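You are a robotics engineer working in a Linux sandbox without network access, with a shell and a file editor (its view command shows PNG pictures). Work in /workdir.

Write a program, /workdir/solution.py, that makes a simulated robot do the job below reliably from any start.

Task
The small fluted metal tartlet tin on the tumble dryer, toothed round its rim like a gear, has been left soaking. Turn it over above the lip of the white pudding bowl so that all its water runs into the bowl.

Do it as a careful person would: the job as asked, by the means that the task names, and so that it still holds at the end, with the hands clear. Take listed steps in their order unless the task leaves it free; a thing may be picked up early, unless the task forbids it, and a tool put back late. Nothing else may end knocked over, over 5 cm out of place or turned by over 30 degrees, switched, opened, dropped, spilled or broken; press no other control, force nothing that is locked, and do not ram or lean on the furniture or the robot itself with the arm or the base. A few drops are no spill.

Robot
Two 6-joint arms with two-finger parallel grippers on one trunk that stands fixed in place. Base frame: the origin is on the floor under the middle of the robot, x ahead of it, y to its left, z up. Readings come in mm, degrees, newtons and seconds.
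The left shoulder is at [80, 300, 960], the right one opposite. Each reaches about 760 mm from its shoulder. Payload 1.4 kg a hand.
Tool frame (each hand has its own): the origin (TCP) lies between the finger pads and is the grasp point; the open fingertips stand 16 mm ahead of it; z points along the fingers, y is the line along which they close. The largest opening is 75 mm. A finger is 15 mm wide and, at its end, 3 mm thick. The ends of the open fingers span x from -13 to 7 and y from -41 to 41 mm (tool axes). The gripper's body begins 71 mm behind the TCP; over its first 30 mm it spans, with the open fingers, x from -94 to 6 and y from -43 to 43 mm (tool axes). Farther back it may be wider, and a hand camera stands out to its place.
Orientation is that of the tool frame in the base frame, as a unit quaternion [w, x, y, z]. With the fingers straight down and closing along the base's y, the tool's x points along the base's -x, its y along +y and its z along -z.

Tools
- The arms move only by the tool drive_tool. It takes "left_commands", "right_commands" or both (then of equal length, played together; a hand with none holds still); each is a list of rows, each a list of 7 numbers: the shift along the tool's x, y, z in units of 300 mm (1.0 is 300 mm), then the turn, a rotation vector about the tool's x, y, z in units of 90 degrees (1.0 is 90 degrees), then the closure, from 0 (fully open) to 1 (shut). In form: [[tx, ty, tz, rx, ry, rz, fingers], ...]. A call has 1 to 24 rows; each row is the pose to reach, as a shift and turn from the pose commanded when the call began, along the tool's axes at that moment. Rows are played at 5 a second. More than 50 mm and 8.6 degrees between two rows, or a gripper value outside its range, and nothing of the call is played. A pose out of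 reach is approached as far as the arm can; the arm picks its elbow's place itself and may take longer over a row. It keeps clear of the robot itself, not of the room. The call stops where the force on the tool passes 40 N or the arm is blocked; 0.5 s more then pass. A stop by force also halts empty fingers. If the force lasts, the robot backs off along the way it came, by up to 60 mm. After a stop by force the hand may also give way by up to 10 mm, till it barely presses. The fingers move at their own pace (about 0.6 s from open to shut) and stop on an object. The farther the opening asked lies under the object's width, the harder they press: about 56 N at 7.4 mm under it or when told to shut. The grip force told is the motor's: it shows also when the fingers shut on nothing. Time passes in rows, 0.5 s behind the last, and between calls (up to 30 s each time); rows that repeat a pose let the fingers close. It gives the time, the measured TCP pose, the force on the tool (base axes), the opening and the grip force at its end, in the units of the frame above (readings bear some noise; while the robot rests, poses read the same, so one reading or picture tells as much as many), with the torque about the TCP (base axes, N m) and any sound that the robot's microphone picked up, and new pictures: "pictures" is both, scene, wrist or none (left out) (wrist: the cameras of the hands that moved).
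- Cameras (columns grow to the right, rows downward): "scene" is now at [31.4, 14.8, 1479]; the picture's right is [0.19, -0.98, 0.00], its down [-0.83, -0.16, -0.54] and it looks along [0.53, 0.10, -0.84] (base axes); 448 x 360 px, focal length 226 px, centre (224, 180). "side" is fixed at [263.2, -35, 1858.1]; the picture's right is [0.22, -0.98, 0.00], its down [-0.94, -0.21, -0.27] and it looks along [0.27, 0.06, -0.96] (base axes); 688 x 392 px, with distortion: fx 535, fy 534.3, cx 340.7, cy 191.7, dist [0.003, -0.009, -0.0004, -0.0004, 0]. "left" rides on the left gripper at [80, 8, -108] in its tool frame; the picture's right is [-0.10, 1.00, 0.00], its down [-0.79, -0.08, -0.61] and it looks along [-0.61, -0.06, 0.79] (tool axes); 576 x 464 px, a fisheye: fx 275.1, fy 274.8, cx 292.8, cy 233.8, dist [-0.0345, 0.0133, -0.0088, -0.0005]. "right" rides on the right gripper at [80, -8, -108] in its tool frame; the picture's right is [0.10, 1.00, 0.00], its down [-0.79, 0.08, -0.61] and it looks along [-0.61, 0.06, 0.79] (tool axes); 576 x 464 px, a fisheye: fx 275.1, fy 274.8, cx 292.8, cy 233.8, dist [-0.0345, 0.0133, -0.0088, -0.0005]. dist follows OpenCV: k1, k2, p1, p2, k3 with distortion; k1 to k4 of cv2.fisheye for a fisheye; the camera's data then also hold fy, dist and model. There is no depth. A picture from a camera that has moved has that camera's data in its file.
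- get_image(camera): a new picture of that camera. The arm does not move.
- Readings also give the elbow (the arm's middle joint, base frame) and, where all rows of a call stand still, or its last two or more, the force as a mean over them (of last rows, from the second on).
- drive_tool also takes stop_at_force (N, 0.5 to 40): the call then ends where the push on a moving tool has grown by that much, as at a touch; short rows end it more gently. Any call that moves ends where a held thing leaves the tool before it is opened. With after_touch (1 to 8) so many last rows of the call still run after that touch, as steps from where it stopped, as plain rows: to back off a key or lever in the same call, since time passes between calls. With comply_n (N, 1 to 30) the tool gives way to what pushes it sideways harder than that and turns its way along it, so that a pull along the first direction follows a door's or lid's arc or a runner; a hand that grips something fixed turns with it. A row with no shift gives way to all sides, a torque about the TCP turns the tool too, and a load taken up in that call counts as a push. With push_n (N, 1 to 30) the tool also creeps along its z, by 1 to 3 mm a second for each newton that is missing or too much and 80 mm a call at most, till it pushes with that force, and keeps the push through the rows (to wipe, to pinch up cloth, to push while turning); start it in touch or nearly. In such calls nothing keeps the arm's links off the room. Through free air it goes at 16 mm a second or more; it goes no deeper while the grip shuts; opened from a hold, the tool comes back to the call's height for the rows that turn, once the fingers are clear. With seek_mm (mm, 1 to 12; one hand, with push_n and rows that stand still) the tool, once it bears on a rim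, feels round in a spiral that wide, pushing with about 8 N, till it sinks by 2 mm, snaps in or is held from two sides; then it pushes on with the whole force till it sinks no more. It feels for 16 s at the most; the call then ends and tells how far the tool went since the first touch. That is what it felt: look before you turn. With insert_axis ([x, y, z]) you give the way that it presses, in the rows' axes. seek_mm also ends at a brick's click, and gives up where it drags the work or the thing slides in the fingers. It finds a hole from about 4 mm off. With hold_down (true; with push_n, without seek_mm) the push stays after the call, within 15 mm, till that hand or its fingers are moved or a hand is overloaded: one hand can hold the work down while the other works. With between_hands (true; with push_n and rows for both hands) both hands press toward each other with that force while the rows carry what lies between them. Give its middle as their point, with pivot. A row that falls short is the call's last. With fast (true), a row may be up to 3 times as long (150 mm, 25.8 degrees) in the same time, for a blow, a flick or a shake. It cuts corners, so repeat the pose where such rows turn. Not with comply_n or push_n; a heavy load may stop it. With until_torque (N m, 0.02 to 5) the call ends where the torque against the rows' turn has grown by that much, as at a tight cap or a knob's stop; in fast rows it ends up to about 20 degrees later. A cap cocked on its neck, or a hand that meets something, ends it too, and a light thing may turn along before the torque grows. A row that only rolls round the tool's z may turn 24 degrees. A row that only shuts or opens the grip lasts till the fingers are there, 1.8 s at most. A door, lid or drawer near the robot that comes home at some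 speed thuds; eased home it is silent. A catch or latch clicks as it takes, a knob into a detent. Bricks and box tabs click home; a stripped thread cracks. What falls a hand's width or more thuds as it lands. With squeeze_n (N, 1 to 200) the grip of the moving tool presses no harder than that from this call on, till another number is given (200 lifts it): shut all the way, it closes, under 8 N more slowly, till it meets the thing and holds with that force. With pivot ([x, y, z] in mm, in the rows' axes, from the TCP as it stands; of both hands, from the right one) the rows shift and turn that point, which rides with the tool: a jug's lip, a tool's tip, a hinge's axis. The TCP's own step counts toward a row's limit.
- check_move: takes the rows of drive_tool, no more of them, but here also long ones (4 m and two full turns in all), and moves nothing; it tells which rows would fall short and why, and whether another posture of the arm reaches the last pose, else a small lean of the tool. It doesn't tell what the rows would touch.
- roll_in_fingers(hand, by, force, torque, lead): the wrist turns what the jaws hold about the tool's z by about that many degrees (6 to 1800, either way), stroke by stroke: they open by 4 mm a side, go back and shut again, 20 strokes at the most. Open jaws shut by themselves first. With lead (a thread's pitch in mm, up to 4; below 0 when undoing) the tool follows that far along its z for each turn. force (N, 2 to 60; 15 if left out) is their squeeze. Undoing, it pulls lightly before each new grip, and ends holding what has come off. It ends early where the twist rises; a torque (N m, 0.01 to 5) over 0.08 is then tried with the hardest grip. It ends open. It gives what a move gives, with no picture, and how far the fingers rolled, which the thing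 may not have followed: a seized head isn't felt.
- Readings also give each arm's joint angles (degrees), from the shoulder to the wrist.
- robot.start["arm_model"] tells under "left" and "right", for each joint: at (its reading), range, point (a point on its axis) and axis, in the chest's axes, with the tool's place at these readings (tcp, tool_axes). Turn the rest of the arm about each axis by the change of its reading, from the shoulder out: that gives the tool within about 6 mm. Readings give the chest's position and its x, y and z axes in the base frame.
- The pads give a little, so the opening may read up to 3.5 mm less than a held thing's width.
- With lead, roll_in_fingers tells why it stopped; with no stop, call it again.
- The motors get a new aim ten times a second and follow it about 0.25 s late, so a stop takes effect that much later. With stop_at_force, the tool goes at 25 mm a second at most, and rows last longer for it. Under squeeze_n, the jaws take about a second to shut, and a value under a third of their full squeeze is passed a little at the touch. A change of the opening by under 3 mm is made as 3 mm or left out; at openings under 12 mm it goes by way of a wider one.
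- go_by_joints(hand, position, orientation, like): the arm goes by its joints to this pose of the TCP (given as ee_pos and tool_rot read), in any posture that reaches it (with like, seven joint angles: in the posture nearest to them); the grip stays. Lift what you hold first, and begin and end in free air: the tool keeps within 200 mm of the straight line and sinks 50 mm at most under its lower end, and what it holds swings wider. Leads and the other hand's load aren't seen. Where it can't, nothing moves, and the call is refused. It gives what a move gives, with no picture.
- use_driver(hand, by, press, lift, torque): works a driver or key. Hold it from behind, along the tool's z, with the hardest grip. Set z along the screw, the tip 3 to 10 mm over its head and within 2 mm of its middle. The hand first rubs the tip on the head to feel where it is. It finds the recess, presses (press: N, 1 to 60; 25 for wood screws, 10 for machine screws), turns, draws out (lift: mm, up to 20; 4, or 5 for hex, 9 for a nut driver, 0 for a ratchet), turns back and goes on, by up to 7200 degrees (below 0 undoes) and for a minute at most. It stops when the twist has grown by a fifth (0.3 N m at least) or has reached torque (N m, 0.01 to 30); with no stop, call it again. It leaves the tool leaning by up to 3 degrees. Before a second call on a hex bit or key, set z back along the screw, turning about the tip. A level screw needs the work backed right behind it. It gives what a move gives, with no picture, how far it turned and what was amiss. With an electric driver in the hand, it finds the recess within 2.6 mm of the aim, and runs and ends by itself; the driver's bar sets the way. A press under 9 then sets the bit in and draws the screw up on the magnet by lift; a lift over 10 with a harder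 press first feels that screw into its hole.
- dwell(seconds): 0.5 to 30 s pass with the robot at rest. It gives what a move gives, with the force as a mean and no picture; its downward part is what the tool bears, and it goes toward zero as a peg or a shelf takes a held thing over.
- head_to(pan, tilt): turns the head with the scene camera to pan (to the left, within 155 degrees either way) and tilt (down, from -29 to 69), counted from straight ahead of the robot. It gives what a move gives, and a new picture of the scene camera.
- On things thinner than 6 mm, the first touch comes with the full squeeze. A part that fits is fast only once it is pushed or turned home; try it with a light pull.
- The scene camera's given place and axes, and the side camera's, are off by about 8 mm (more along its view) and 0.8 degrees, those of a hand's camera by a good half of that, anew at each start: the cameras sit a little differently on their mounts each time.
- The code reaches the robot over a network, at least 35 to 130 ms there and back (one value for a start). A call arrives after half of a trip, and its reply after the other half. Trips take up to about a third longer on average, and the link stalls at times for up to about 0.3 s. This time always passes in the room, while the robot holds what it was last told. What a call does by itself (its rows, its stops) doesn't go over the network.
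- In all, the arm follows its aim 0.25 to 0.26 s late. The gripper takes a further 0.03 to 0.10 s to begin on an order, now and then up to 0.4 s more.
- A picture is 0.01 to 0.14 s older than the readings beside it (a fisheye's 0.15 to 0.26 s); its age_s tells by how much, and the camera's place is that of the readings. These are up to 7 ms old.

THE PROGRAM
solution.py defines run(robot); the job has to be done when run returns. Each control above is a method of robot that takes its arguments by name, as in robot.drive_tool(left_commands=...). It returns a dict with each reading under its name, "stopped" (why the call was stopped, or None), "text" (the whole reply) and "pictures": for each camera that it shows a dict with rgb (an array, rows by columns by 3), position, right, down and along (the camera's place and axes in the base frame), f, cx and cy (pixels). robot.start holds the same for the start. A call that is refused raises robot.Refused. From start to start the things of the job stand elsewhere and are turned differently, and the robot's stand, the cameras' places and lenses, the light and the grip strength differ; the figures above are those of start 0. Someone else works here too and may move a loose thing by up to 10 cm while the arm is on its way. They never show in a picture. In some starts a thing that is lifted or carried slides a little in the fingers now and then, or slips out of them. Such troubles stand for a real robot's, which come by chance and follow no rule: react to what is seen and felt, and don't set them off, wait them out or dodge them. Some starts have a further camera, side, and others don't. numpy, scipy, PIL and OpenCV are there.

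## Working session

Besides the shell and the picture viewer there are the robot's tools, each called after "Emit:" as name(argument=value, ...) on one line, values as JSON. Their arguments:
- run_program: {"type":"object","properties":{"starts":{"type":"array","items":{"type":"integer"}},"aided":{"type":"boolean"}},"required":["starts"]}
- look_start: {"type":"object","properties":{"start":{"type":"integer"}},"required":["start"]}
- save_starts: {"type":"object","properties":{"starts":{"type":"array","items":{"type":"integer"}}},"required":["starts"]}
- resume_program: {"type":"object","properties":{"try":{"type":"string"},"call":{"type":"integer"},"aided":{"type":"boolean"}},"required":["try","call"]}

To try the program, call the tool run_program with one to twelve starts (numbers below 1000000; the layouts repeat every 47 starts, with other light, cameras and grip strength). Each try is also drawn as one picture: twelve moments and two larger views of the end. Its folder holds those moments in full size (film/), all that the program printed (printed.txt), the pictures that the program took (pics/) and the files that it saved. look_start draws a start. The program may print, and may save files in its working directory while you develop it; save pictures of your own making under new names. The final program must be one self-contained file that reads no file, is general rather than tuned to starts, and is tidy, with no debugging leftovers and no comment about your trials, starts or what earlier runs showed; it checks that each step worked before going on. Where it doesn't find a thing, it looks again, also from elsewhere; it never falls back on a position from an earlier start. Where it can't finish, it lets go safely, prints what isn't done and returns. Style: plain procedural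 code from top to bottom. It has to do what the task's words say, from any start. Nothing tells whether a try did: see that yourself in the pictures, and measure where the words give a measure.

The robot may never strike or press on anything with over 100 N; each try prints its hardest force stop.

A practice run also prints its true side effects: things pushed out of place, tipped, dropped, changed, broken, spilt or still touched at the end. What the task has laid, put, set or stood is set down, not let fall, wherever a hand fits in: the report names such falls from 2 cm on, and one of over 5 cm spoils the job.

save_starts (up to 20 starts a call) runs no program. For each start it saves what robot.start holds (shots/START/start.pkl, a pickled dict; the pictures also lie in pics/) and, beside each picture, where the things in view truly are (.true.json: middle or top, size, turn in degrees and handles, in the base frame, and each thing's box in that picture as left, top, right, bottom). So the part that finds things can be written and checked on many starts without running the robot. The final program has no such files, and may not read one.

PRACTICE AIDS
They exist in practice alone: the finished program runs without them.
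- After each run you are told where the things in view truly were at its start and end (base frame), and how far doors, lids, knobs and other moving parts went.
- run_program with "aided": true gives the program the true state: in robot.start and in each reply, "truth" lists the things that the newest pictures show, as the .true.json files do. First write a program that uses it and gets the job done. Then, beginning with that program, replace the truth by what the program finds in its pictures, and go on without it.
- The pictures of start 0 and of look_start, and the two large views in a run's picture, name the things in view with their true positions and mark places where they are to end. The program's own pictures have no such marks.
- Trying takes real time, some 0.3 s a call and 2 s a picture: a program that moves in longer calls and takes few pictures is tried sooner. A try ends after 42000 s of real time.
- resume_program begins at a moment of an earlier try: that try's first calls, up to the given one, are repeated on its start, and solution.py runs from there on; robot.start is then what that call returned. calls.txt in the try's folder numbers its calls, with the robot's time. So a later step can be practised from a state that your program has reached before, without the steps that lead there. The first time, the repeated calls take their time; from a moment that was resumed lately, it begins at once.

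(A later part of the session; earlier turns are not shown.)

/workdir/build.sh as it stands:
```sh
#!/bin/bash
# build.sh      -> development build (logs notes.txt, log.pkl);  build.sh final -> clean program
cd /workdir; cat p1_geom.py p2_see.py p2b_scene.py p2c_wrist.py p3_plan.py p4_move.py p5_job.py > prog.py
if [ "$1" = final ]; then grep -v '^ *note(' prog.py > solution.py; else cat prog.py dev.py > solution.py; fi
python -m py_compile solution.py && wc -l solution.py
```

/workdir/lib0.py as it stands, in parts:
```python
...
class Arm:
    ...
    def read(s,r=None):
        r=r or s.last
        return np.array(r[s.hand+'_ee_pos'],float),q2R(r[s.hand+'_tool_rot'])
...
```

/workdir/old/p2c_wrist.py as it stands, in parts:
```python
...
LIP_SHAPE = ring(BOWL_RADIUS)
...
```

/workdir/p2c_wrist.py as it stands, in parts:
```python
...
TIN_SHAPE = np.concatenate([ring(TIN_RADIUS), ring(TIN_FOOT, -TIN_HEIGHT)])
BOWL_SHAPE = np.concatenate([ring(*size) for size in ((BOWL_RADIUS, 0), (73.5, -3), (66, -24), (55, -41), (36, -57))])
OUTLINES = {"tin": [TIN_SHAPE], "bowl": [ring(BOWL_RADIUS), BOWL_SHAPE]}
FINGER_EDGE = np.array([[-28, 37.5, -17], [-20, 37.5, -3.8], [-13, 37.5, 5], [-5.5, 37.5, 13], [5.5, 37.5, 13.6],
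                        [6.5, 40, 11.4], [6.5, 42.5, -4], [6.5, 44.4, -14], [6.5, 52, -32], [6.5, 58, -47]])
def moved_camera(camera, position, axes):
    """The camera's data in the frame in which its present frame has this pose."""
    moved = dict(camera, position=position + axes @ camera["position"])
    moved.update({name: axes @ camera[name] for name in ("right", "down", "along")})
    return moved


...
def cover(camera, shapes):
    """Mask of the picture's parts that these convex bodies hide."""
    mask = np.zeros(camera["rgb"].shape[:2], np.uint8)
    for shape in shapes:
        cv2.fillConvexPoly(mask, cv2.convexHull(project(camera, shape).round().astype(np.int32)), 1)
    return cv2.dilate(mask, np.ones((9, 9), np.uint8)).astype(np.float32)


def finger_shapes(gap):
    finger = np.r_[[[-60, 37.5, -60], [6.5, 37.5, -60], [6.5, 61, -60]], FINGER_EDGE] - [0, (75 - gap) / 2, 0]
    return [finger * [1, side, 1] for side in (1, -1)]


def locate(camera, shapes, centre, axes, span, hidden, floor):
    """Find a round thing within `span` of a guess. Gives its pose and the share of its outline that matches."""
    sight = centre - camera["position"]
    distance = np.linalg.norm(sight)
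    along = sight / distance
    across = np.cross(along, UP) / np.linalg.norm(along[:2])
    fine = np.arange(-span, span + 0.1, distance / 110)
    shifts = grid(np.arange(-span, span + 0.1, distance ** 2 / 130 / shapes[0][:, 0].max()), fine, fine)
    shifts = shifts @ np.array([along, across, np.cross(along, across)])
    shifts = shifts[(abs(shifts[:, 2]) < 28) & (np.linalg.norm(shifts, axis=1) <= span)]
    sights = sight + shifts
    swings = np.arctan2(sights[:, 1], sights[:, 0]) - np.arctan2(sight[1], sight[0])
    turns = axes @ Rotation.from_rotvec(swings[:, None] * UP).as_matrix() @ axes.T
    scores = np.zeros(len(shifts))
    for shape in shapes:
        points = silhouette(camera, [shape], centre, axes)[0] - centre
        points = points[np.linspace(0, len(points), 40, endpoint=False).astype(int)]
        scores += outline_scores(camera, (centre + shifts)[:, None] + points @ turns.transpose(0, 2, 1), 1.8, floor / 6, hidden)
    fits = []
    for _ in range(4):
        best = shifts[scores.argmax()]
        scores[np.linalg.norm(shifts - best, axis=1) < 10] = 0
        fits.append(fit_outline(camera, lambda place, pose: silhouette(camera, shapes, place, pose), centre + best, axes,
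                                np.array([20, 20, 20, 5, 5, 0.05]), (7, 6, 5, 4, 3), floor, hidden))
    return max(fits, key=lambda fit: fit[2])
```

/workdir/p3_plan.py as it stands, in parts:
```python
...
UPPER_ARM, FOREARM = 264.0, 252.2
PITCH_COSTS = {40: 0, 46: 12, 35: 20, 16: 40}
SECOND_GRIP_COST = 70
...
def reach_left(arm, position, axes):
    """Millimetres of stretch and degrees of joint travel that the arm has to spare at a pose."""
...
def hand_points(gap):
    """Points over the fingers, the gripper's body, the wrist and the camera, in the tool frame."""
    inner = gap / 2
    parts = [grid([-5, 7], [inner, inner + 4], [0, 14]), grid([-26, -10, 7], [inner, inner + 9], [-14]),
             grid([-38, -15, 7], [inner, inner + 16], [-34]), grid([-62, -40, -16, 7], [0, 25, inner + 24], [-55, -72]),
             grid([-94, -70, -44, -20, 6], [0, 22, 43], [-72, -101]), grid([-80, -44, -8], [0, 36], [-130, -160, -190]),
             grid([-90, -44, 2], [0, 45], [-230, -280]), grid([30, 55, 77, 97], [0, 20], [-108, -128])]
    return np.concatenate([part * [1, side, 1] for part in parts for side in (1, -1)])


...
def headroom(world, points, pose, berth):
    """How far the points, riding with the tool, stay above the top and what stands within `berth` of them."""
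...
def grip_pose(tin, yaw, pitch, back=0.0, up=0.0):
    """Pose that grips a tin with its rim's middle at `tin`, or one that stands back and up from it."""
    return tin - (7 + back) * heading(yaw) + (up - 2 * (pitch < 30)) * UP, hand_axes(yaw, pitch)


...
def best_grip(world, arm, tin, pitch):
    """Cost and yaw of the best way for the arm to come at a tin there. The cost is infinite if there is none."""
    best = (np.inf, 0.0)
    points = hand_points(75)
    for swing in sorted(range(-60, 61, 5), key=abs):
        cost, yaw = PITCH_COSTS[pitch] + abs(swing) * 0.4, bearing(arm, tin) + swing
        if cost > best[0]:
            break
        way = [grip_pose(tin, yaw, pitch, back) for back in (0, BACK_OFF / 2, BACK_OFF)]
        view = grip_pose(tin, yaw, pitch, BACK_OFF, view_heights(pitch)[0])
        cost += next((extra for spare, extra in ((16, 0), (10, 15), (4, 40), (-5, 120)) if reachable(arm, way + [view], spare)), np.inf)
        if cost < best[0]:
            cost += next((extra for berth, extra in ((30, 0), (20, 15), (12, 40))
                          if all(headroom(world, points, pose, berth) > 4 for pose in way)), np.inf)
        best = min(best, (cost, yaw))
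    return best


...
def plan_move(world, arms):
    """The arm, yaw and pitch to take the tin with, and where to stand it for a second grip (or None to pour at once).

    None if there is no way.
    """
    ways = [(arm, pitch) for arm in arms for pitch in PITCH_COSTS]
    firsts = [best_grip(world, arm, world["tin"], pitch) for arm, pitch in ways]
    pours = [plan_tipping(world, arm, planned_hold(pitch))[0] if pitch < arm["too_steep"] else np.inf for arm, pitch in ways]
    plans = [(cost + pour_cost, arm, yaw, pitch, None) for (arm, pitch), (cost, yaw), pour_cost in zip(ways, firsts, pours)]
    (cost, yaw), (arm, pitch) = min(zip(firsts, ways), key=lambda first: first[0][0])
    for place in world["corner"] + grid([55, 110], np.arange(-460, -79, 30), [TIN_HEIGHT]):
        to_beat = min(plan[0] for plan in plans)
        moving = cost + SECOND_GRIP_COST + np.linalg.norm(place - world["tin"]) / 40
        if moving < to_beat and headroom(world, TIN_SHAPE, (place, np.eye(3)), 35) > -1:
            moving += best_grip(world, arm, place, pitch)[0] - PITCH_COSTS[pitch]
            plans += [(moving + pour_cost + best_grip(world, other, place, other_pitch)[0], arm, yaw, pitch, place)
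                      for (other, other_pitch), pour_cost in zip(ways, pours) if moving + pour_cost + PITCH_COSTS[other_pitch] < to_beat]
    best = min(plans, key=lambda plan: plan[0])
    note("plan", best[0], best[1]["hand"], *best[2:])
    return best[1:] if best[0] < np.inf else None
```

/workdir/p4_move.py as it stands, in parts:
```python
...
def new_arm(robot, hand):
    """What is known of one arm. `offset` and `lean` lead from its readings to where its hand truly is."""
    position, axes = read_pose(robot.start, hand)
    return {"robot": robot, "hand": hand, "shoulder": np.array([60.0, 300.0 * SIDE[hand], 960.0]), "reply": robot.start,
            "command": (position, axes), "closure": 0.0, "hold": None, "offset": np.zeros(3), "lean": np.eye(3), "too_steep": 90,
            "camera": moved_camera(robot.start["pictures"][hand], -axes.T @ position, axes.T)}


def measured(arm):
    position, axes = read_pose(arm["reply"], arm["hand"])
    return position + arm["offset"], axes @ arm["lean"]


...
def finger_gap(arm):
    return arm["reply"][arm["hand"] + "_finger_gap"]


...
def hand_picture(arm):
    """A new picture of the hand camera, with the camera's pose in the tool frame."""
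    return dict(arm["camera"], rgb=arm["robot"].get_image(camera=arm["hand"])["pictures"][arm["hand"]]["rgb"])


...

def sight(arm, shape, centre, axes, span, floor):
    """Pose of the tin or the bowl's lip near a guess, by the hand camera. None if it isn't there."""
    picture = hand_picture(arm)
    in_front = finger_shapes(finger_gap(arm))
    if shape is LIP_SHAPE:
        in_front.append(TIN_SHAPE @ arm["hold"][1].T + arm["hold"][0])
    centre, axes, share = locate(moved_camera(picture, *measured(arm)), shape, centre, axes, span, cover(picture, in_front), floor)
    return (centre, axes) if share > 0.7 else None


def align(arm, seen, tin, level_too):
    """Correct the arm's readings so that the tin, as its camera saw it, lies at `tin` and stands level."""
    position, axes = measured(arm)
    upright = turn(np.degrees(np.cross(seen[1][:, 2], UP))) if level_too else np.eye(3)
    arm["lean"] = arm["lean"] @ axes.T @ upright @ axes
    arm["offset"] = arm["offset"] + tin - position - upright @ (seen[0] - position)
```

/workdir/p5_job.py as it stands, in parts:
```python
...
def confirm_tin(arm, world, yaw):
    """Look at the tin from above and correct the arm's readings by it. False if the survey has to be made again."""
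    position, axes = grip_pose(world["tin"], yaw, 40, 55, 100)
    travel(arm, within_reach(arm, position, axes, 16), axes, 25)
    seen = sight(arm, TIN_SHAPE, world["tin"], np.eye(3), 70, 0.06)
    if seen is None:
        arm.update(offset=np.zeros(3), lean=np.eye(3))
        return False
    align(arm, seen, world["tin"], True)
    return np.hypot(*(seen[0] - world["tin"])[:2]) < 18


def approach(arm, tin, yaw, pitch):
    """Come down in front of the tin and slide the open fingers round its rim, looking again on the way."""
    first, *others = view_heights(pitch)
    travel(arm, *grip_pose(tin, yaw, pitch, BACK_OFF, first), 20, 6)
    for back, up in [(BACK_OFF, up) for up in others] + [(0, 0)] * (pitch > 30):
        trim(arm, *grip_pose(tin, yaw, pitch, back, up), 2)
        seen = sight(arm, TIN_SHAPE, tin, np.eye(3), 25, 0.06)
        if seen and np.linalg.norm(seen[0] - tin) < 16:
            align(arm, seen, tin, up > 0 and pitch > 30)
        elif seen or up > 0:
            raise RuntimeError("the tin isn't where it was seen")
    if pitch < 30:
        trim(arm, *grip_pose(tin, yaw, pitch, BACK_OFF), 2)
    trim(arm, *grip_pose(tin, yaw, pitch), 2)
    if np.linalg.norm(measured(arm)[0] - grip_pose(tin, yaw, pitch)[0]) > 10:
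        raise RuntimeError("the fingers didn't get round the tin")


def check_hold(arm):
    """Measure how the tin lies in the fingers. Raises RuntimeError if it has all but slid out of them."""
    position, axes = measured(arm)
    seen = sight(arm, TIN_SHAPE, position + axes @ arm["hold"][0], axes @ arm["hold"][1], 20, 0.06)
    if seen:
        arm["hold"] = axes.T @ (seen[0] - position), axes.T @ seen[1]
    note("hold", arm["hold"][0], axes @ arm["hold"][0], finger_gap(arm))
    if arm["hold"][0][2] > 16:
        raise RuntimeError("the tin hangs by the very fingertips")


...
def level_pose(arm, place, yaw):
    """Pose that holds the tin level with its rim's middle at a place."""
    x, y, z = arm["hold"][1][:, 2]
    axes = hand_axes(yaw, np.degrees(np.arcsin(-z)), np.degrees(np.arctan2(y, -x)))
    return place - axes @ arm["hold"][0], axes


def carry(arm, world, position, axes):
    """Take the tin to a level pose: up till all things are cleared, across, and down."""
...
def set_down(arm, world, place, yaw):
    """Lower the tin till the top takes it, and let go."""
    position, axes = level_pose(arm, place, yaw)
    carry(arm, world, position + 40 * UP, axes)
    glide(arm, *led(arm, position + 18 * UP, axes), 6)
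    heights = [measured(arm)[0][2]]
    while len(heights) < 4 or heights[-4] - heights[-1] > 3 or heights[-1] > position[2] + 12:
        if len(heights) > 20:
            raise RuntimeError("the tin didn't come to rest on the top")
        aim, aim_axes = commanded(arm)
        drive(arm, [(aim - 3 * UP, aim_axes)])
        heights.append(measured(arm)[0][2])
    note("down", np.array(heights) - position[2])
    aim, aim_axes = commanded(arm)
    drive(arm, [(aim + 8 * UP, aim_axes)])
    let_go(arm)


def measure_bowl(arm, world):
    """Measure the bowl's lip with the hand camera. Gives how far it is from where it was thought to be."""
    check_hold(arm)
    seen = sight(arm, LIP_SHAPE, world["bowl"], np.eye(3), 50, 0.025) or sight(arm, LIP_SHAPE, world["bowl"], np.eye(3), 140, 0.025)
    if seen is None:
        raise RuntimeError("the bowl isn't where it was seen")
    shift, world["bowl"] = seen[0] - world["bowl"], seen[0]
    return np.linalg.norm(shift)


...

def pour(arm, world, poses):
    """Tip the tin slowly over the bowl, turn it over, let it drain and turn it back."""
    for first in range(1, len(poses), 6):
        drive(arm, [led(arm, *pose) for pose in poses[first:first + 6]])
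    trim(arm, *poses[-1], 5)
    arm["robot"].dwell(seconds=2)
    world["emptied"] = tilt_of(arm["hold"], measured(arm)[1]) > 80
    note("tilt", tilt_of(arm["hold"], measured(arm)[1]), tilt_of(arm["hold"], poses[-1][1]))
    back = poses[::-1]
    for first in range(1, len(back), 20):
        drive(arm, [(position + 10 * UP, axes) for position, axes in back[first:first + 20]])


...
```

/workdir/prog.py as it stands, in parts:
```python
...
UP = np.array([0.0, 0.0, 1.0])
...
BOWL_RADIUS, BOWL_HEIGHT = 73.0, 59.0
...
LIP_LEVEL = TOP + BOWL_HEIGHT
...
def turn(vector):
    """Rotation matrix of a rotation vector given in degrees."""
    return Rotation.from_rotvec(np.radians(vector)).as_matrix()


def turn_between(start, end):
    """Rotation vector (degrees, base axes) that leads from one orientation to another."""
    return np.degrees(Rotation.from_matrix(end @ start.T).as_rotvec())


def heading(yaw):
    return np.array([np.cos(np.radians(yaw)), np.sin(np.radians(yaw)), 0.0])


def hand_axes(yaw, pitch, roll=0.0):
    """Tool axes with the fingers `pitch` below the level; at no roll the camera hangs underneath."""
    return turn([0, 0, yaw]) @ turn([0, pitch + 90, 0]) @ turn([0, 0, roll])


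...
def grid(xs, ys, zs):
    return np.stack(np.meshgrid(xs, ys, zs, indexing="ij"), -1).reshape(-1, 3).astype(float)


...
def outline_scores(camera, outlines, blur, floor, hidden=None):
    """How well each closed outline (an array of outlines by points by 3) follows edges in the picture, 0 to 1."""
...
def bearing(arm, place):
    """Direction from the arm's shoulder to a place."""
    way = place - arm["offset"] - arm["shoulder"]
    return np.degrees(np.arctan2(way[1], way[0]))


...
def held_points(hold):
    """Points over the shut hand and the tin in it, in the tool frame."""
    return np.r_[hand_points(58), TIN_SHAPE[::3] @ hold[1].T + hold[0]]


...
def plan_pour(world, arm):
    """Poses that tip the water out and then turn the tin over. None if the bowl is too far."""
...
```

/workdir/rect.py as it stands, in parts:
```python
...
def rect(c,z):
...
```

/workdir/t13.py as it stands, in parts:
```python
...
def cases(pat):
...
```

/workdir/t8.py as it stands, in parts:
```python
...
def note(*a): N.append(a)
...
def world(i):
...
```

```bash
cd /workdir; cp p*.py old/ ; python - <<'EOF'
import re
def sub(f, a, b, n=1):
    s = open(f).read(); assert a in s, (f, a); open(f, "w").write(s.replace(a, b) if n == 0 else s.replace(a, b, n))
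sub("p2c_wrist.py", '''for size in ((BOWL_RADIUS, 0), (73.5, -3), (66, -24), (55, -41), (36, -57))])''', '''for size in ((BOWL_RADIUS, 0), (72, -3), (66, -24), (53.5, -41), (37.5, -57))])''')
sub("p4_move.py", '''def sight(arm, shape, centre, axes, span, floor):
    """Pose of the tin or the bowl's lip near a guess, by the hand camera. None if it isn't there."""
    picture = hand_picture(arm)
    in_front = finger_shapes(finger_gap(arm))
    if shape is LIP_SHAPE:
        in_front.append(TIN_SHAPE @ arm["hold"][1].T + arm["hold"][0])
    centre, axes, share = locate(moved_camera(picture, *measured(arm)), shape, centre, axes, span, cover(picture, in_front), floor)
    return (centre, axes) if share > 0.7 else None


def align(arm, seen, tin, level_too):
    """Correct the arm's readings so that the tin, as its camera saw it, lies at `tin` and stands level."""
    position, axes = measured(arm)
    upright = turn(np.degrees(np.cross(seen[1][:, 2], UP))) if level_too else np.eye(3)
    arm["lean"] = arm["lean"] @ axes.T @ upright @ axes
    arm["offset"] = arm["offset"] + tin - position - upright @ (seen[0] - position)
''', '''def sight(arm, thing, centre, axes, span):
    """Pose of the tin's rim or the bowl's lip near a guess, by the hand camera. None if it isn't there."""
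    picture = hand_picture(arm)
    in_front = finger_shapes(finger_gap(arm))
    if thing == "bowl":
        in_front.append(TIN_SHAPE @ arm["hold"][1].T + arm["hold"][0])
    camera = moved_camera(picture, *measured(arm))
    centre, axes, share = locate(camera, OUTLINES[thing], centre, axes, span, cover(picture, in_front), EDGE_FLOORS[thing])
    return (centre, axes) if share > 0.7 else None


def align(arm, seen, tin):
    """Correct the arm's readings so that the tin, as its camera saw it, lies at `tin` and stands level."""
    position, axes = measured(arm)
    upright = turn(np.degrees(np.cross(seen[1][:, 2], UP)))
    arm["leans"].append(turn_between(np.eye(3), arm["lean"] @ axes.T @ upright @ axes))
    arm["lean"] = turn(np.median(arm["leans"], 0))
    arm["offset"] = arm["offset"] + tin - position - measured(arm)[1] @ axes.T @ (seen[0] - position)
''')
sub("p2c_wrist.py", '''FINGER_EDGE = ''', '''EDGE_FLOORS = {"tin": 0.06, "bowl": 0.025}
FINGER_EDGE = ''')
sub("p4_move.py", '''"lean": np.eye(3), "too_steep": 90,
            "camera"''', '''"lean": np.eye(3), "leans": [],
            "too_steep": 90, "camera"''')
sub("p5_job.py", '''    seen = sight(arm, TIN_SHAPE, world["tin"], np.eye(3), 70, 0.06)''', '''    seen = sight(arm, "tin", world["tin"], np.eye(3), 70)''')
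sub("p5_job.py", '''    align(arm, seen, world["tin"], True)''', '''    arm["leans"] = []
    align(arm, seen, world["tin"])''')
sub("p5_job.py", '''sight(arm, TIN_SHAPE, tin, np.eye(3), 25, 0.06)''', '''sight(arm, "tin", tin, np.eye(3), 25)''')
sub("p5_job.py", '''align(arm, seen, tin, up > 0 and pitch > 30)''', '''align(arm, seen, tin)''')
sub("p5_job.py", '''    if np.linalg.norm(measured(arm)[0] - grip_pose(tin, yaw, pitch)[0]) > 10:
''', '''    miss = turn([0, 0, -yaw]) @ (measured(arm)[0] - grip_pose(tin, yaw, pitch)[0])
    note("miss", miss)
    if np.any(abs(miss) > [17, 7, 7]):
''')
sub("p5_job.py", '''    seen = sight(arm, TIN_SHAPE, position + axes @ arm["hold"][0], axes @ arm["hold"][1], 20, 0.06)
    if seen:
        arm["hold"] = axes.T @ (seen[0] - position), axes.T @ seen[1]
''', '''    centre, pose = position + axes @ arm["hold"][0], axes @ arm["hold"][1]
    seen = sight(arm, "tin", centre, pose, 20)
    if seen:
        swung = np.linalg.norm(turn_between(pose, seen[1])) > 6
        arm["hold"] = axes.T @ (seen[0] - position), axes.T @ (seen[1] if swung else pose)
''')
sub("p5_job.py", '''    if arm["hold"][0][2] > 16:''', '''    if arm["hold"][0][2] > 13.5:''')
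sub("p5_job.py", '''    position, axes = level_pose(arm, place, yaw)
    carry(arm, world, position + 40 * UP, axes)''', '''    position, axes = level_pose(arm, place, yaw)
    position = position - np.clip(22 - reach_left(arm, position, axes)[0], 0, 35) * heading(yaw)
    carry(arm, world, position + 40 * UP, axes)''')
sub("p5_job.py", '''sight(arm, LIP_SHAPE, world["bowl"], np.eye(3), 50, 0.025) or sight(arm, LIP_SHAPE, world["bowl"], np.eye(3), 140, 0.025)''',
 '''sight(arm, "bowl", world["bowl"], np.eye(3), 50) or sight(arm, "bowl", world["bowl"], np.eye(3), 140)''')
sub("p3_plan.py", '''PITCH_COSTS = {40: 0, 46: 12, 35: 20, 16: 40}''', '''# Pitches of the fingers for gripping: cost, how far the tin's middle lies ahead of the TCP, the TCP's height over the rim.
GRIPS = {40: (0, 4, 0), 46: (12, 4, 0), 35: (20, 5, 0), 16: (40, 7, -2), 31: (70, 6, 4)}''')
sub("p3_plan.py", '''    return tin - (7 + back) * heading(yaw) + (up - 2 * (pitch < 30)) * UP, hand_axes(yaw, pitch)''',
 '''    _, ahead, height = GRIPS[pitch]
    return tin - (ahead + back) * heading(yaw) + (height + up) * UP, hand_axes(yaw, pitch)''')
sub("p3_plan.py", "PITCH_COSTS[pitch]", "GRIPS[pitch][0]", 0)
sub("p3_plan.py", "PITCH_COSTS[other_pitch]", "GRIPS[other_pitch][0]", 0)
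sub("p3_plan.py", "in PITCH_COSTS]", "in GRIPS]", 0)
sub("p3_plan.py", "((16, 0), (10, 15), (4, 40), (-5, 120))", "((16, 0), (10, 15), (4, 40), (-5, 120), (-15, 200), (-30, 300))")
sub("p3_plan.py", '''grid([30, 55, 77, 97], [0, 20], [-108, -128])]''', '''grid([30, 52, 73], [0, 20], [-116, -132]),
             grid([89], [0, 20], [-104]), grid([101], [0, 20], [-120])]''')
sub("p3_plan.py", "headroom(world, points, pose, berth) > 4 for", "headroom(world, points, pose, berth) > 3 for")
EOF
./build.sh; cat t8.py; cat t13.py
```

```text
853 solution.py
for f in ('p1_geom','p2_see','p2b_scene','p2c_wrist','p3_plan'): exec(open(f+'.py').read())
import time,lib0
from rect import truth
N=[]
def note(*a): N.append(a)
np.set_printoptions(precision=0,suppress=True)
arms=[dict(hand=h,shoulder=np.array([60.,300*s,960]),offset=np.zeros(3),lean=np.eye(3),too_steep=90) for h,s in SIDE.items()]
def world(i):
    T=truth(i); T.update(truth(i+47) if i<13 else {})
    b=T.get('tumble dryer start button',{'centre':[394,-335]})['centre']; e=T.get('egg cup')
    return dict(tin=np.array([*T['tartlet tin']['centre'][:2],RIM_LEVEL]),bowl=np.array([*T['pudding bowl']['centre'][:2],LIP_LEVEL]),corner=np.array([b[0]+6,b[1]+535,TOP]),
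      clutter=np.concatenate([ring(r)+e['centre'] for r in (8,16,23)]) if e else [])
if __name__=='__main__':
  for i in range(47):
    w=world(i); t=time.time()
    p=plan_move(w,arms)
    if p is None: print(i,'NO PLAN',w['tin'],w['bowl']); continue
    s=f"{i} c{N[-1][1]:.0f} {p[0]['hand'][0]} sw{p[1]-bearing(p[0],w['tin']):.0f} p{p[2]}"
    if p[3] is not None:
        w['tin']=p[3]; p=plan_move(w,arms); s+=f" RELAY {(w['tin']-w['corner'])[:2]} {p[0]['hand'][0]} sw{p[1]-bearing(p[0],w['tin']):.0f} p{p[2]} {'' if p[3] is None else 'AGAIN'}"
    h=planned_hold(p[2]); p[0]['hold']=h; path=plan_pour(w,p[0])
    print(s,'pour%d'%plan_tipping(w,p[0],h)[0],'z%.0f'%path[-1][0][2],'sw%.0f'%(facing(path[-1][1])[0]-facing(path[0][1])[0]),'tilt%.0f'%tilt_of(h,path[-1][1]),'%.0fs'%(time.time()-t),end=' | ')
# replay bowl fits; error against truth (bowl - tin)
from ov import *
import time
from lib0 import thing
np.set_printoptions(precision=0,suppress=True)
def cases(pat):
    for d in sorted(glob.glob('runs/'+pat+'*')):
        try: L=pickle.load(open(d+'/log.pkl','rb'))
        except Exception: continue
        tin=None; seen=set()
        for n,st,k,r in L:
            if n=='get_image': rep=r
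            if n=='locate' and not k['lip']: tin=r[0]
            if n=='locate' and k['lip'] and id(k['camera']['rgb']) not in seen:
                a,b=thing(rep,'tartlet tin'),thing(rep,'pudding bowl')
                true=None if not(a and b) else tin+np.array(b['centre'])+[0,0,29]-np.array(a['centre'])-[0,0,11.5]
                yield d[5:],k,r,true
if __name__=='__main__':
  T=[]
  for d,k,r,true in (c for p in sys.argv[1:] for c in cases(p)):
    t=time.time(); o=locate(k['camera'],OUTLINES['bowl'],k['centre'],k['axes'],50,k['hidden'].astype(np.float32),k['floor'])
    print(d,'old',r[0]-true if true is not None else '', '%.2f'%r[2],'new',o[0]-true if true is not None else o[0]-r[0],'%.2f'%o[2],turn_between(np.eye(3),o[1])[:2],'%.1fs'%(time.time()-t)); T.append(tile(k,o,300))
  sheet(T[:20],4)
```

```bash
cd /workdir; python t8.py; echo; cat > t15.py <<'EOF'
# bowl search with the guess off by 100 mm
from t13 import *
rng=np.random.default_rng(1)
C=[c for p in sys.argv[1:] for c in cases(p)]
print(len(C))
for d,k,r,true in C[::2]:
    hid=k['hidden'].astype(np.float32)
    good=locate(k['camera'],OUTLINES['bowl'],k['centre'],k['axes'],50,hid,k['floor'])
    s=f"{d} {good[2]:.2f}"
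    for a in rng.uniform(0,360,3):
        g=good[0]+100*heading(a); t=time.time()
        o1=locate(k['camera'],OUTLINES['bowl'],g,k['axes'],50,hid,k['floor']); t1=time.time()-t
        o2=locate(k['camera'],OUTLINES['bowl'],g,k['axes'],140,hid,k['floor']); t2=time.time()-t-t1
        s+=f" | {o1[2]:.2f}/{np.linalg.norm(o1[0]-good[0]):.0f} {o2[2]:.2f}/{np.linalg.norm(o2[0]-good[0]):.0f} {t2:.0f}s"
    print(s)
EOF
python t15.py 015 014 013
```

```text
0 c0 l sw0 p40 pour0 z998 sw-60 tilt125 1s | 1 c0 r sw0 p40 pour0 z996 sw60 tilt127 1s | 2 c79 l sw0 p40 RELAY [ 110. -100.] r sw0 p40  pour4 z1000 sw60 tilt123 1s | 3 c0 r sw0 p40 pour0 z998 sw60 tilt125 1s | 4 c0 r sw0 p40 pour0 z998 sw60 tilt125 1s | 5 c203 l sw0 p40 RELAY [  55. -340.] r sw0 p16  pour90 z1109 sw-40 tilt133 1s | 6 c0 r sw0 p40 pour0 z998 sw60 tilt125 1s | 7 c2 r sw-5 p40 pour0 z996 sw60 tilt127 1s | 8 c0 r sw0 p40 pour0 z998 sw60 tilt125 1s | 9 c244 l sw0 p35 RELAY [  55. -340.] r sw0 p16  pour90 z1109 sw-40 tilt133 1s | 10 c110 r sw0 p35 pour90 z1056 sw-40 tilt135 0s | 11 c0 r sw0 p40 pour0 z1001 sw60 tilt132 0s | 12 c2 r sw-5 p40 pour0 z1001 sw60 tilt132 0s | 13 c137 l sw0 p40 RELAY [  55. -160.] l sw0 p16  pour25 z1109 sw40 tilt133 1s | 14 c0 r sw0 p40 pour0 z998 sw60 tilt125 1s | 15 c143 l sw0 p40 RELAY [  55. -400.] r sw0 p16  pour25 z1096 sw-40 tilt139 1s | 16 c4 l sw0 p40 pour4 z1000 sw-60 tilt123 1s | 17 c10 l sw0 p40 pour10 z1037 sw20 tilt122 1s | 18 c4 r sw0 p40 pour4 z1000 sw60 tilt123 1s | 19 c4 r sw0 p40 pour4 z1000 sw60 tilt123 1s | 20 c0 r sw0 p40 pour0 z996 sw60 tilt127 1s | 21 c0 l sw0 p40 pour0 z998 sw-60 tilt125 1s | 22 c25 r sw0 p40 pour25 z1020 sw-20 tilt122 1s | 23 c77 l sw0 p40 RELAY [ 110. -100.] r sw0 p40  pour4 z1000 sw60 tilt123 1s | 24 c10 l sw0 p40 pour10 z1024 sw20 tilt122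 1s | 25 c84 l sw0 p40 RELAY [ 110. -100.] r sw0 p40  pour10 z1026 sw-20 tilt122 1s | 26 c10 r sw0 p40 pour10 z1037 sw-20 tilt122 1s | 27 c35 r sw0 p35 pour0 z996 sw60 tilt132 1s | 28 c10 l sw0 p40 pour10 z1024 sw20 tilt122 1s | 29 c4 r sw0 p40 pour4 z1000 sw60 tilt123 1s | 30 c0 l sw0 p40 pour0 z998 sw-60 tilt125 1s | 31 c70 l sw0 p35 pour50 z1022 sw40 tilt128 1s | 32 c0 r sw0 p40 pour0 z1000 sw60 tilt123 1s | 33 c45 r sw0 p35 pour25 z1022 sw-40 tilt128 1s | 34 c138 r sw0 p40 RELAY [  55. -250.] r sw0 p16  pour25 z1093 sw-40 tilt134 1s | 35 c139 l sw0 p40 RELAY [  55. -100.] l sw0 p16  pour25 z1109 sw40 tilt133 1s | 36 c45 l sw0 p35 pour25 z1022 sw40 tilt128 1s | 37 c6 r sw-15 p40 pour0 z1001 sw60 tilt132 0s | 38 c50 r sw0 p16 pour10 z1093 sw-40 tilt134 0s | 39 c0 r sw0 p40 pour0 z998 sw60 tilt125 1s | 40 c255 l sw0 p40 RELAY [  55. -310.] r sw0 p16  pour140 z1109 sw-40 tilt133 1s | 41 c0 r sw0 p40 pour0 z998 sw60 tilt125 1s | 42 c164 l sw0 p35 RELAY [  55. -250.] r sw0 p16  pour10 z1078 sw-40 tilt140 1s | 43 c39 r sw0 p35 pour4 z1106 sw-20 tilt126 1s | 44 c0 r sw0 p40 pour0 z996 sw60 tilt127 1s | 45 c10 r sw-25 p40 pour0 z1004 sw60 tilt130 1s | 46 c0 l sw0 p40 pour0 z1000 sw-60 tilt123 1s | 
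Still running in the background as job /tmp/bash_jobs.1000/763359d0f73d (pid 4710).bash:  4717 Killed                     python t15.py 015 014 013
```

```bash
cd /workdir; free -m; cat /sys/fs/cgroup/memory.max 2>/dev/null; ls runs | tail -30; du -sh runs
```

```text
               total        used        free      shared  buff/cache   available
Mem:            3984         242        3835          13          62        3742
Swap:              0           0           0
004_start0
005_start0
006_start1
006_start3
006_start4
006_start5
006_start7
006_start8
007_start42
007_start54
007_start58
007_start9
008_start0
009_start2
009_start38
009_start40
009_start42
009_start9
010_start42
011_start42
012_start42
013_start38
013_start42
014_start0
014_start7
015_start12
015_start2
015_start9
670M	runs
```

```bash
cd /workdir; python - <<'EOF'
def sub(f, a, b, n=1):
    s = open(f).read(); assert a in s, (f, a); open(f, "w").write(s.replace(a, b) if n == 0 else s.replace(a, b, n))
sub("p2c_wrist.py", '''        scores += outline_scores(camera, (centre + shifts)[:, None] + points @ turns.transpose(0, 2, 1), 1.8, floor / 6, hidden)
''', '''        for part in np.array_split(np.arange(len(shifts)), len(shifts) // 8000 + 1):
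            outlines = (centre + shifts[part])[:, None] + points @ turns[part].transpose(0, 2, 1)
            scores[part] += outline_scores(camera, outlines, 1.8, floor / 6, hidden)
''')
EOF
./build.sh; timeout 500 python t15.py 015_start12 014_start0 013_start38
```

```text
855 solution.py
4
015_start12 0.87 | 0.47/121 0.87/0 4s | 0.75/45 0.87/0 1s | 0.72/46 0.88/0 1s
014_start0 0.94 | 0.61/27 0.95/0 0s | 0.59/13 0.94/0 2s | 0.79/12 0.94/0 2s
```

```bash
cd /workdir; python - <<'EOF'
def sub(f, a, b, n=1):
    s = open(f).read(); assert a in s, (f, a); open(f, "w").write(s.replace(a, b) if n == 0 else s.replace(a, b, n))
sub("p5_job.py", '''sight(arm, "bowl", world["bowl"], np.eye(3), 50) or sight(arm, "bowl", world["bowl"], np.eye(3), 140)''', '''sight(arm, "bowl", world["bowl"], np.eye(3), 135)''')
EOF
./build.sh; cat > t15.py <<'EOF'
# bowl search with the guess off by 100 mm
from t13 import *
rng=np.random.default_rng(1)
for d,k,r,true in (c for p in sys.argv[1:] for c in cases(p)):
    hid=k['hidden'].astype(np.float32)
    good=locate(k['camera'],OUTLINES['bowl'],k['centre'],k['axes'],50,hid,k['floor'])
    s=f"{d} {good[2]:.2f}"
    for a,m in zip(rng.uniform(0,360,3),(0,100,100)):
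        g=good[0]+m*heading(a); t=time.time()
        o2=locate(k['camera'],OUTLINES['bowl'],g,k['axes'],135,hid,k['floor']); t2=time.time()-t
        s+=f" | {o2[2]:.2f}/{np.linalg.norm(o2[0]-good[0]):.0f} {t2:.0f}s"
    print(s)
EOF
timeout 550 python t15.py 015 014 013 009
```

```text
855 solution.py
015_start12 0.87 | 0.88/0 1s | 0.88/0 0s | 0.88/0 0s
015_start12 0.93 | 0.93/0 4s | 0.94/0 5s | 0.93/0 30s
015_start2 0.87 | 0.80/4 1s | 0.87/0 2s | 0.87/0 4s
015_start2 0.80 | 0.53/29 4s | 0.56/163 3s | 0.54/13 80s
015_start2 0.91 | 0.91/0 4s | 0.87/1 2s | 0.58/203 3s
015_start2 0.92 | 0.65/13 4s | 0.89/1 1s | 0.66/217 14s
015_start2 0.87 | 0.89/0 8s | 0.87/0 4s | 0.88/0 4s
015_start2 0.86 | 0.87/0 1s | 0.87/0 3s | 0.85/0 0s
015_start2 0.86 | 0.85/0 4s | 0.86/0 4s | 0.86/0 46s
015_start2 0.92 | 0.91/0 5s | 0.92/0 1s | 0.91/0 1s
014_start0 0.94 | 0.94/0 1s | 0.94/0 0s | 0.94/0 1s
014_start7 0.96 | 0.96/0 1s | 0.96/0 1s | 0.96/0 0s
013_start38 0.89 | 0.89/0 1s | 0.89/0 3s | 0.89/0 2s
013_start42 0.89 | 0.89/0 0s | 0.89/0 1s | 0.89/0 0s
009_start2 0.89 | 0.90/0 1s | 0.90/0 0s | 0.90/0 0s
009_start38 0.91 | 0.91/0 1s | 0.92/0 3s | 0.91/0 1s
009_start40 0.80 | 0.80/0 1s | 0.82/0 1s | 0.80/0 1s
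009_start42 0.89 | 0.89/0 1s | 0.89/0 0s | 0.89/0 0s
```

```bash
cd /workdir; python - <<'EOF'
def sub(f, a, b, n=1):
    s = open(f).read(); assert a in s, (f, a); open(f, "w").write(s.replace(a, b) if n == 0 else s.replace(a, b, n))
s = open("p5_job.py").read()
i, j = s.index("def measure_bowl"), s.index("def pour(")
s = s[:i] + '''def measure_bowl(arm, world, span):
    """Measure the bowl's lip with the hand camera. True if it is within `span` of where it was thought to be."""
    check_hold(arm)
    seen = sight(arm, "bowl", world["bowl"], np.eye(3), span)
    if seen is None or np.linalg.norm(seen[0] - world["bowl"]) > span:
        return False
    world["bowl"] = seen[0]
    return True


def go_over_bowl(arm, world, pitch):
    """Carry the tin to just above the bowl's lip. Gives the poses of the pour."""
    poses = plan_pour(world, arm)
    if poses is None:
        arm["too_steep"] = pitch
        raise RuntimeError("the bowl is out of reach with this grip")
    carry(arm, world, *poses[0])
    return poses


def reach_bowl(arm, world, pitch):
    """Find the bowl from a little way off, go over it and make sure that it is still there. Gives the poses of the pour."""
    for stand_off in (110, 150, 120):
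        yaw = bearing(arm, world["bowl"])
        position, axes = level_pose(arm, world["bowl"] - stand_off * heading(yaw), yaw)
        position[2] = LIP_LEVEL + 45 - (held_points(arm["hold"]) @ axes[2]).min()
        carry(arm, world, position, axes)
        if measure_bowl(arm, world, 135):
            go_over_bowl(arm, world, pitch)
            if measure_bowl(arm, world, 25):
                return go_over_bowl(arm, world, pitch)
    raise RuntimeError("the bowl isn't where it was seen")


''' + s[j:]
open("p5_job.py", "w").write(s)
sub("p2c_wrist.py", '''    fine = np.arange(-span, span + 0.1, distance / 110)
    shifts = grid(np.arange(-span, span + 0.1, distance ** 2 / 130 / shapes[0][:, 0].max()), fine, fine)
''', '''    step = max(distance, 1.4 * span) / 110
    fine = np.arange(-span, span + 0.1, step)
    shifts = grid(np.arange(-span, span + 0.1, 93 * step ** 2 / shapes[0][:, 0].max()), fine, fine)
''')
EOF
./build.sh; cat tl.py; cat lib0.py
```

```text
862 solution.py
import pickle,sys,glob,numpy as np
from lib0 import thing,q2R
np.set_printoptions(precision=0,suppress=True,linewidth=200)
d=glob.glob('runs/'+sys.argv[1]+'*')[0]; L=pickle.load(open(d+'/log.pkl','rb'))
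t0,t1=(float(x) for x in sys.argv[2:4]) if len(sys.argv)>3 else (0,1e9)
for n,st,k,r in L:
    if n in('locate','start') or 'left_ee_pos' not in r or not t0<=r['time']<=t1: continue
    h='right' if 'right_commands' in k else 'left' if 'left_commands' in k else None
    if not h: continue
    T=thing(r,'tartlet tin')
    print('%.0f'%r['time'],h[0],'/'.join(s for s in st if s not in('drive','glide')),len(k[h+'_commands']),np.array(r[h+'_ee_pos']),'F',np.array(r[h+'_force']),'g',r[h+'_finger_gap'],*(('tin',np.array(T['centre']),T['tilt'],T['yaw']) if T else ()))
import numpy as np, cv2, pickle, time
from scipy.spatial.transform import Rotation as Rot
np.set_printoptions(precision=1, suppress=True, linewidth=160)
def rv(v): return Rot.from_rotvec(v).as_matrix()
def Rx(a): return rv([np.radians(a),0,0])
def Ry(a): return rv([0,np.radians(a),0])
def Rz(a): return rv([0,0,np.radians(a)])
R0=np.diag([-1.,1,-1])
def q2R(q): return Rot.from_quat([q[1],q[2],q[3],q[0]]).as_matrix()
def R2q(R):
    q=Rot.from_matrix(R).as_quat(); return [float(q[3]),float(q[0]),float(q[1]),float(q[2])]
def ori(yaw,pitch,roll=0): return Rz(yaw)@Ry(pitch-90)@R0@Rz(roll)
SIDE={'left':1,'right':-1}
def ik(hand,p,R):
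    s=SIDE[hand]
    W=p-R@np.array([44.,0,166.3])-np.array([60,300.*s,960])
    yaw=np.degrees(np.arctan2(W[1],W[0]))
    M=Rz(-yaw)@R@R0
    a,b,c=Rot.from_matrix(M).as_euler('YXZ',degrees=True)
    pit=np.radians(a+90)
    r=np.hypot(W[0],W[1])-20-74*np.cos(pit); z=W[2]+74*np.sin(pit)
    d=np.hypot(r,z)
    if d>516.2 or d<60: return None
    el=180-np.degrees(np.arccos((264**2+252.25**2-d*d)/(2*264*252.25)))
    up=np.degrees(np.arctan2(z,r)+np.arccos((264**2+d*d-252.25**2)/(2*264*d)))
    q2=90-up; q4=el+13.75
    q5=(a+180-q2-q4+180)%360-180
    return np.array([-s*yaw,q2,0,q4,q5,90+s*b,s*c])
LO=np.array([-148,-88,-1,2,-88,2,-118.]); HI=np.array([173,118,1,175,88,178,118.])
def margin(q):
    if q is None: return -99
    m=np.minimum(q-LO,HI-q); m[2]=99; m[3]=min(m[3],q[3]-13.75)
    return m.min()
class Arm:
    def __init__(s,robot,hand):
        s.robot=robot; s.hand=hand; s.last=robot.start
        s.p,s.R=s.read(); s.g=0.
    def read(s,r=None):
        r=r or s.last
        return np.array(r[s.hand+'_ee_pos'],float),q2R(r[s.hand+'_tool_rot'])
    def rows(s,poses):
        out=[]
        for p,R,g in poses:
            out.append([float(x) for x in (*(s.R.T@(p-s.p)/300),*(Rot.from_matrix(s.R.T@R).as_rotvec()/(np.pi/2)),g)])
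        return out
    def play(s,poses,**kw):
        pics=kw.pop('pictures','none')
        for i in range(0,len(poses),24):
            ch=poses[i:i+24]
            s.last=s.robot.drive_tool(**{s.hand+'_commands':s.rows(ch)},pictures=pics if i+24>=len(poses) else 'none',**kw)
            s.p,s.R,s.g=ch[-1]
            if s.last['stopped']:
                print('STOPPED',s.last['stopped']); s.p,s.R=s.read(); break
        return s.last
    def move(s,p,R=None,g=None,mm=30,deg=6,hold=0,**kw):
        R=s.R if R is None else R; g=s.g if g is None else g; p=np.array(p,float)
        w=Rot.from_matrix(s.R.T@R).as_rotvec()
        n=int(max(1,np.ceil(np.linalg.norm(p-s.p)/mm),np.ceil(np.degrees(np.linalg.norm(w))/deg)))
        poses=[(s.p+(p-s.p)*k/n,s.R@rv(w*k/n),g) for k in range(1,n+1)]
        return s.play(poses+[poses[-1]]*hold,**kw)
    def show(s,tag=''):
        p,R=s.read(); r=s.last
        print(tag,'t',r['time'],'cmd',s.p,'err',p-s.p,'rot err',np.degrees(Rot.from_matrix(R@s.R.T).as_rotvec()),'F',r[s.hand+'_force'],'gap',r[s.hand+'_finger_gap'],r[s.hand+'_grasp_force'],'q',r[s.hand+'_joint angles'])
def thing(r,name):
    t=r.get('truth')
    if isinstance(t,dict): t=t.get('things',t)
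    for x in t or []:
        if x['name']==name: return x
LOG=[]
def keep(tag,r):
    LOG.append((tag,r)); pickle.dump(LOG,open('log.pkl','wb'))
def settle(A,p,R,tol=1.5,n=4,**kw):
    for i in range(n):
        pr,Rr=A.read(); e=p-pr; w=Rot.from_matrix(R@Rr.T).as_rotvec()
        if np.abs(e).max()<tol and np.degrees(np.linalg.norm(w))<1: break
        A.move(A.p+e,rv(w)@A.R,mm=8,**kw)
    pr,Rr=A.read()
    print('  settle',i,'err',pr-p,np.degrees(Rot.from_matrix(Rr@R.T).as_rotvec()),'off',A.p-p)
def goto(A,p,R,**kw):
    A.move(p,R,**kw); settle(A,p,R)
def step(A,d,**kw):
    return A.move(A.p+np.array(d,float),**kw)
def snap(A,tag):
    r=A.robot.get_image(camera=A.hand); rr=dict(A.last); rr.update(pictures=r['pictures'],truth=r.get('truth')); rr['hand']=A.hand
    keep(tag,rr); t=thing(rr,'tartlet tin')
    p,R=A.read()
    if t: print(tag,'t',A.last['time'],'tin',t['centre'],'yaw',t['yaw'],'tilt',t['tilt'],'in hand',R.T@(np.array(t['centre'])-p),'gap',A.last[A.hand+'_finger_gap'])
    else: print(tag,'no tin')
    return rr
```

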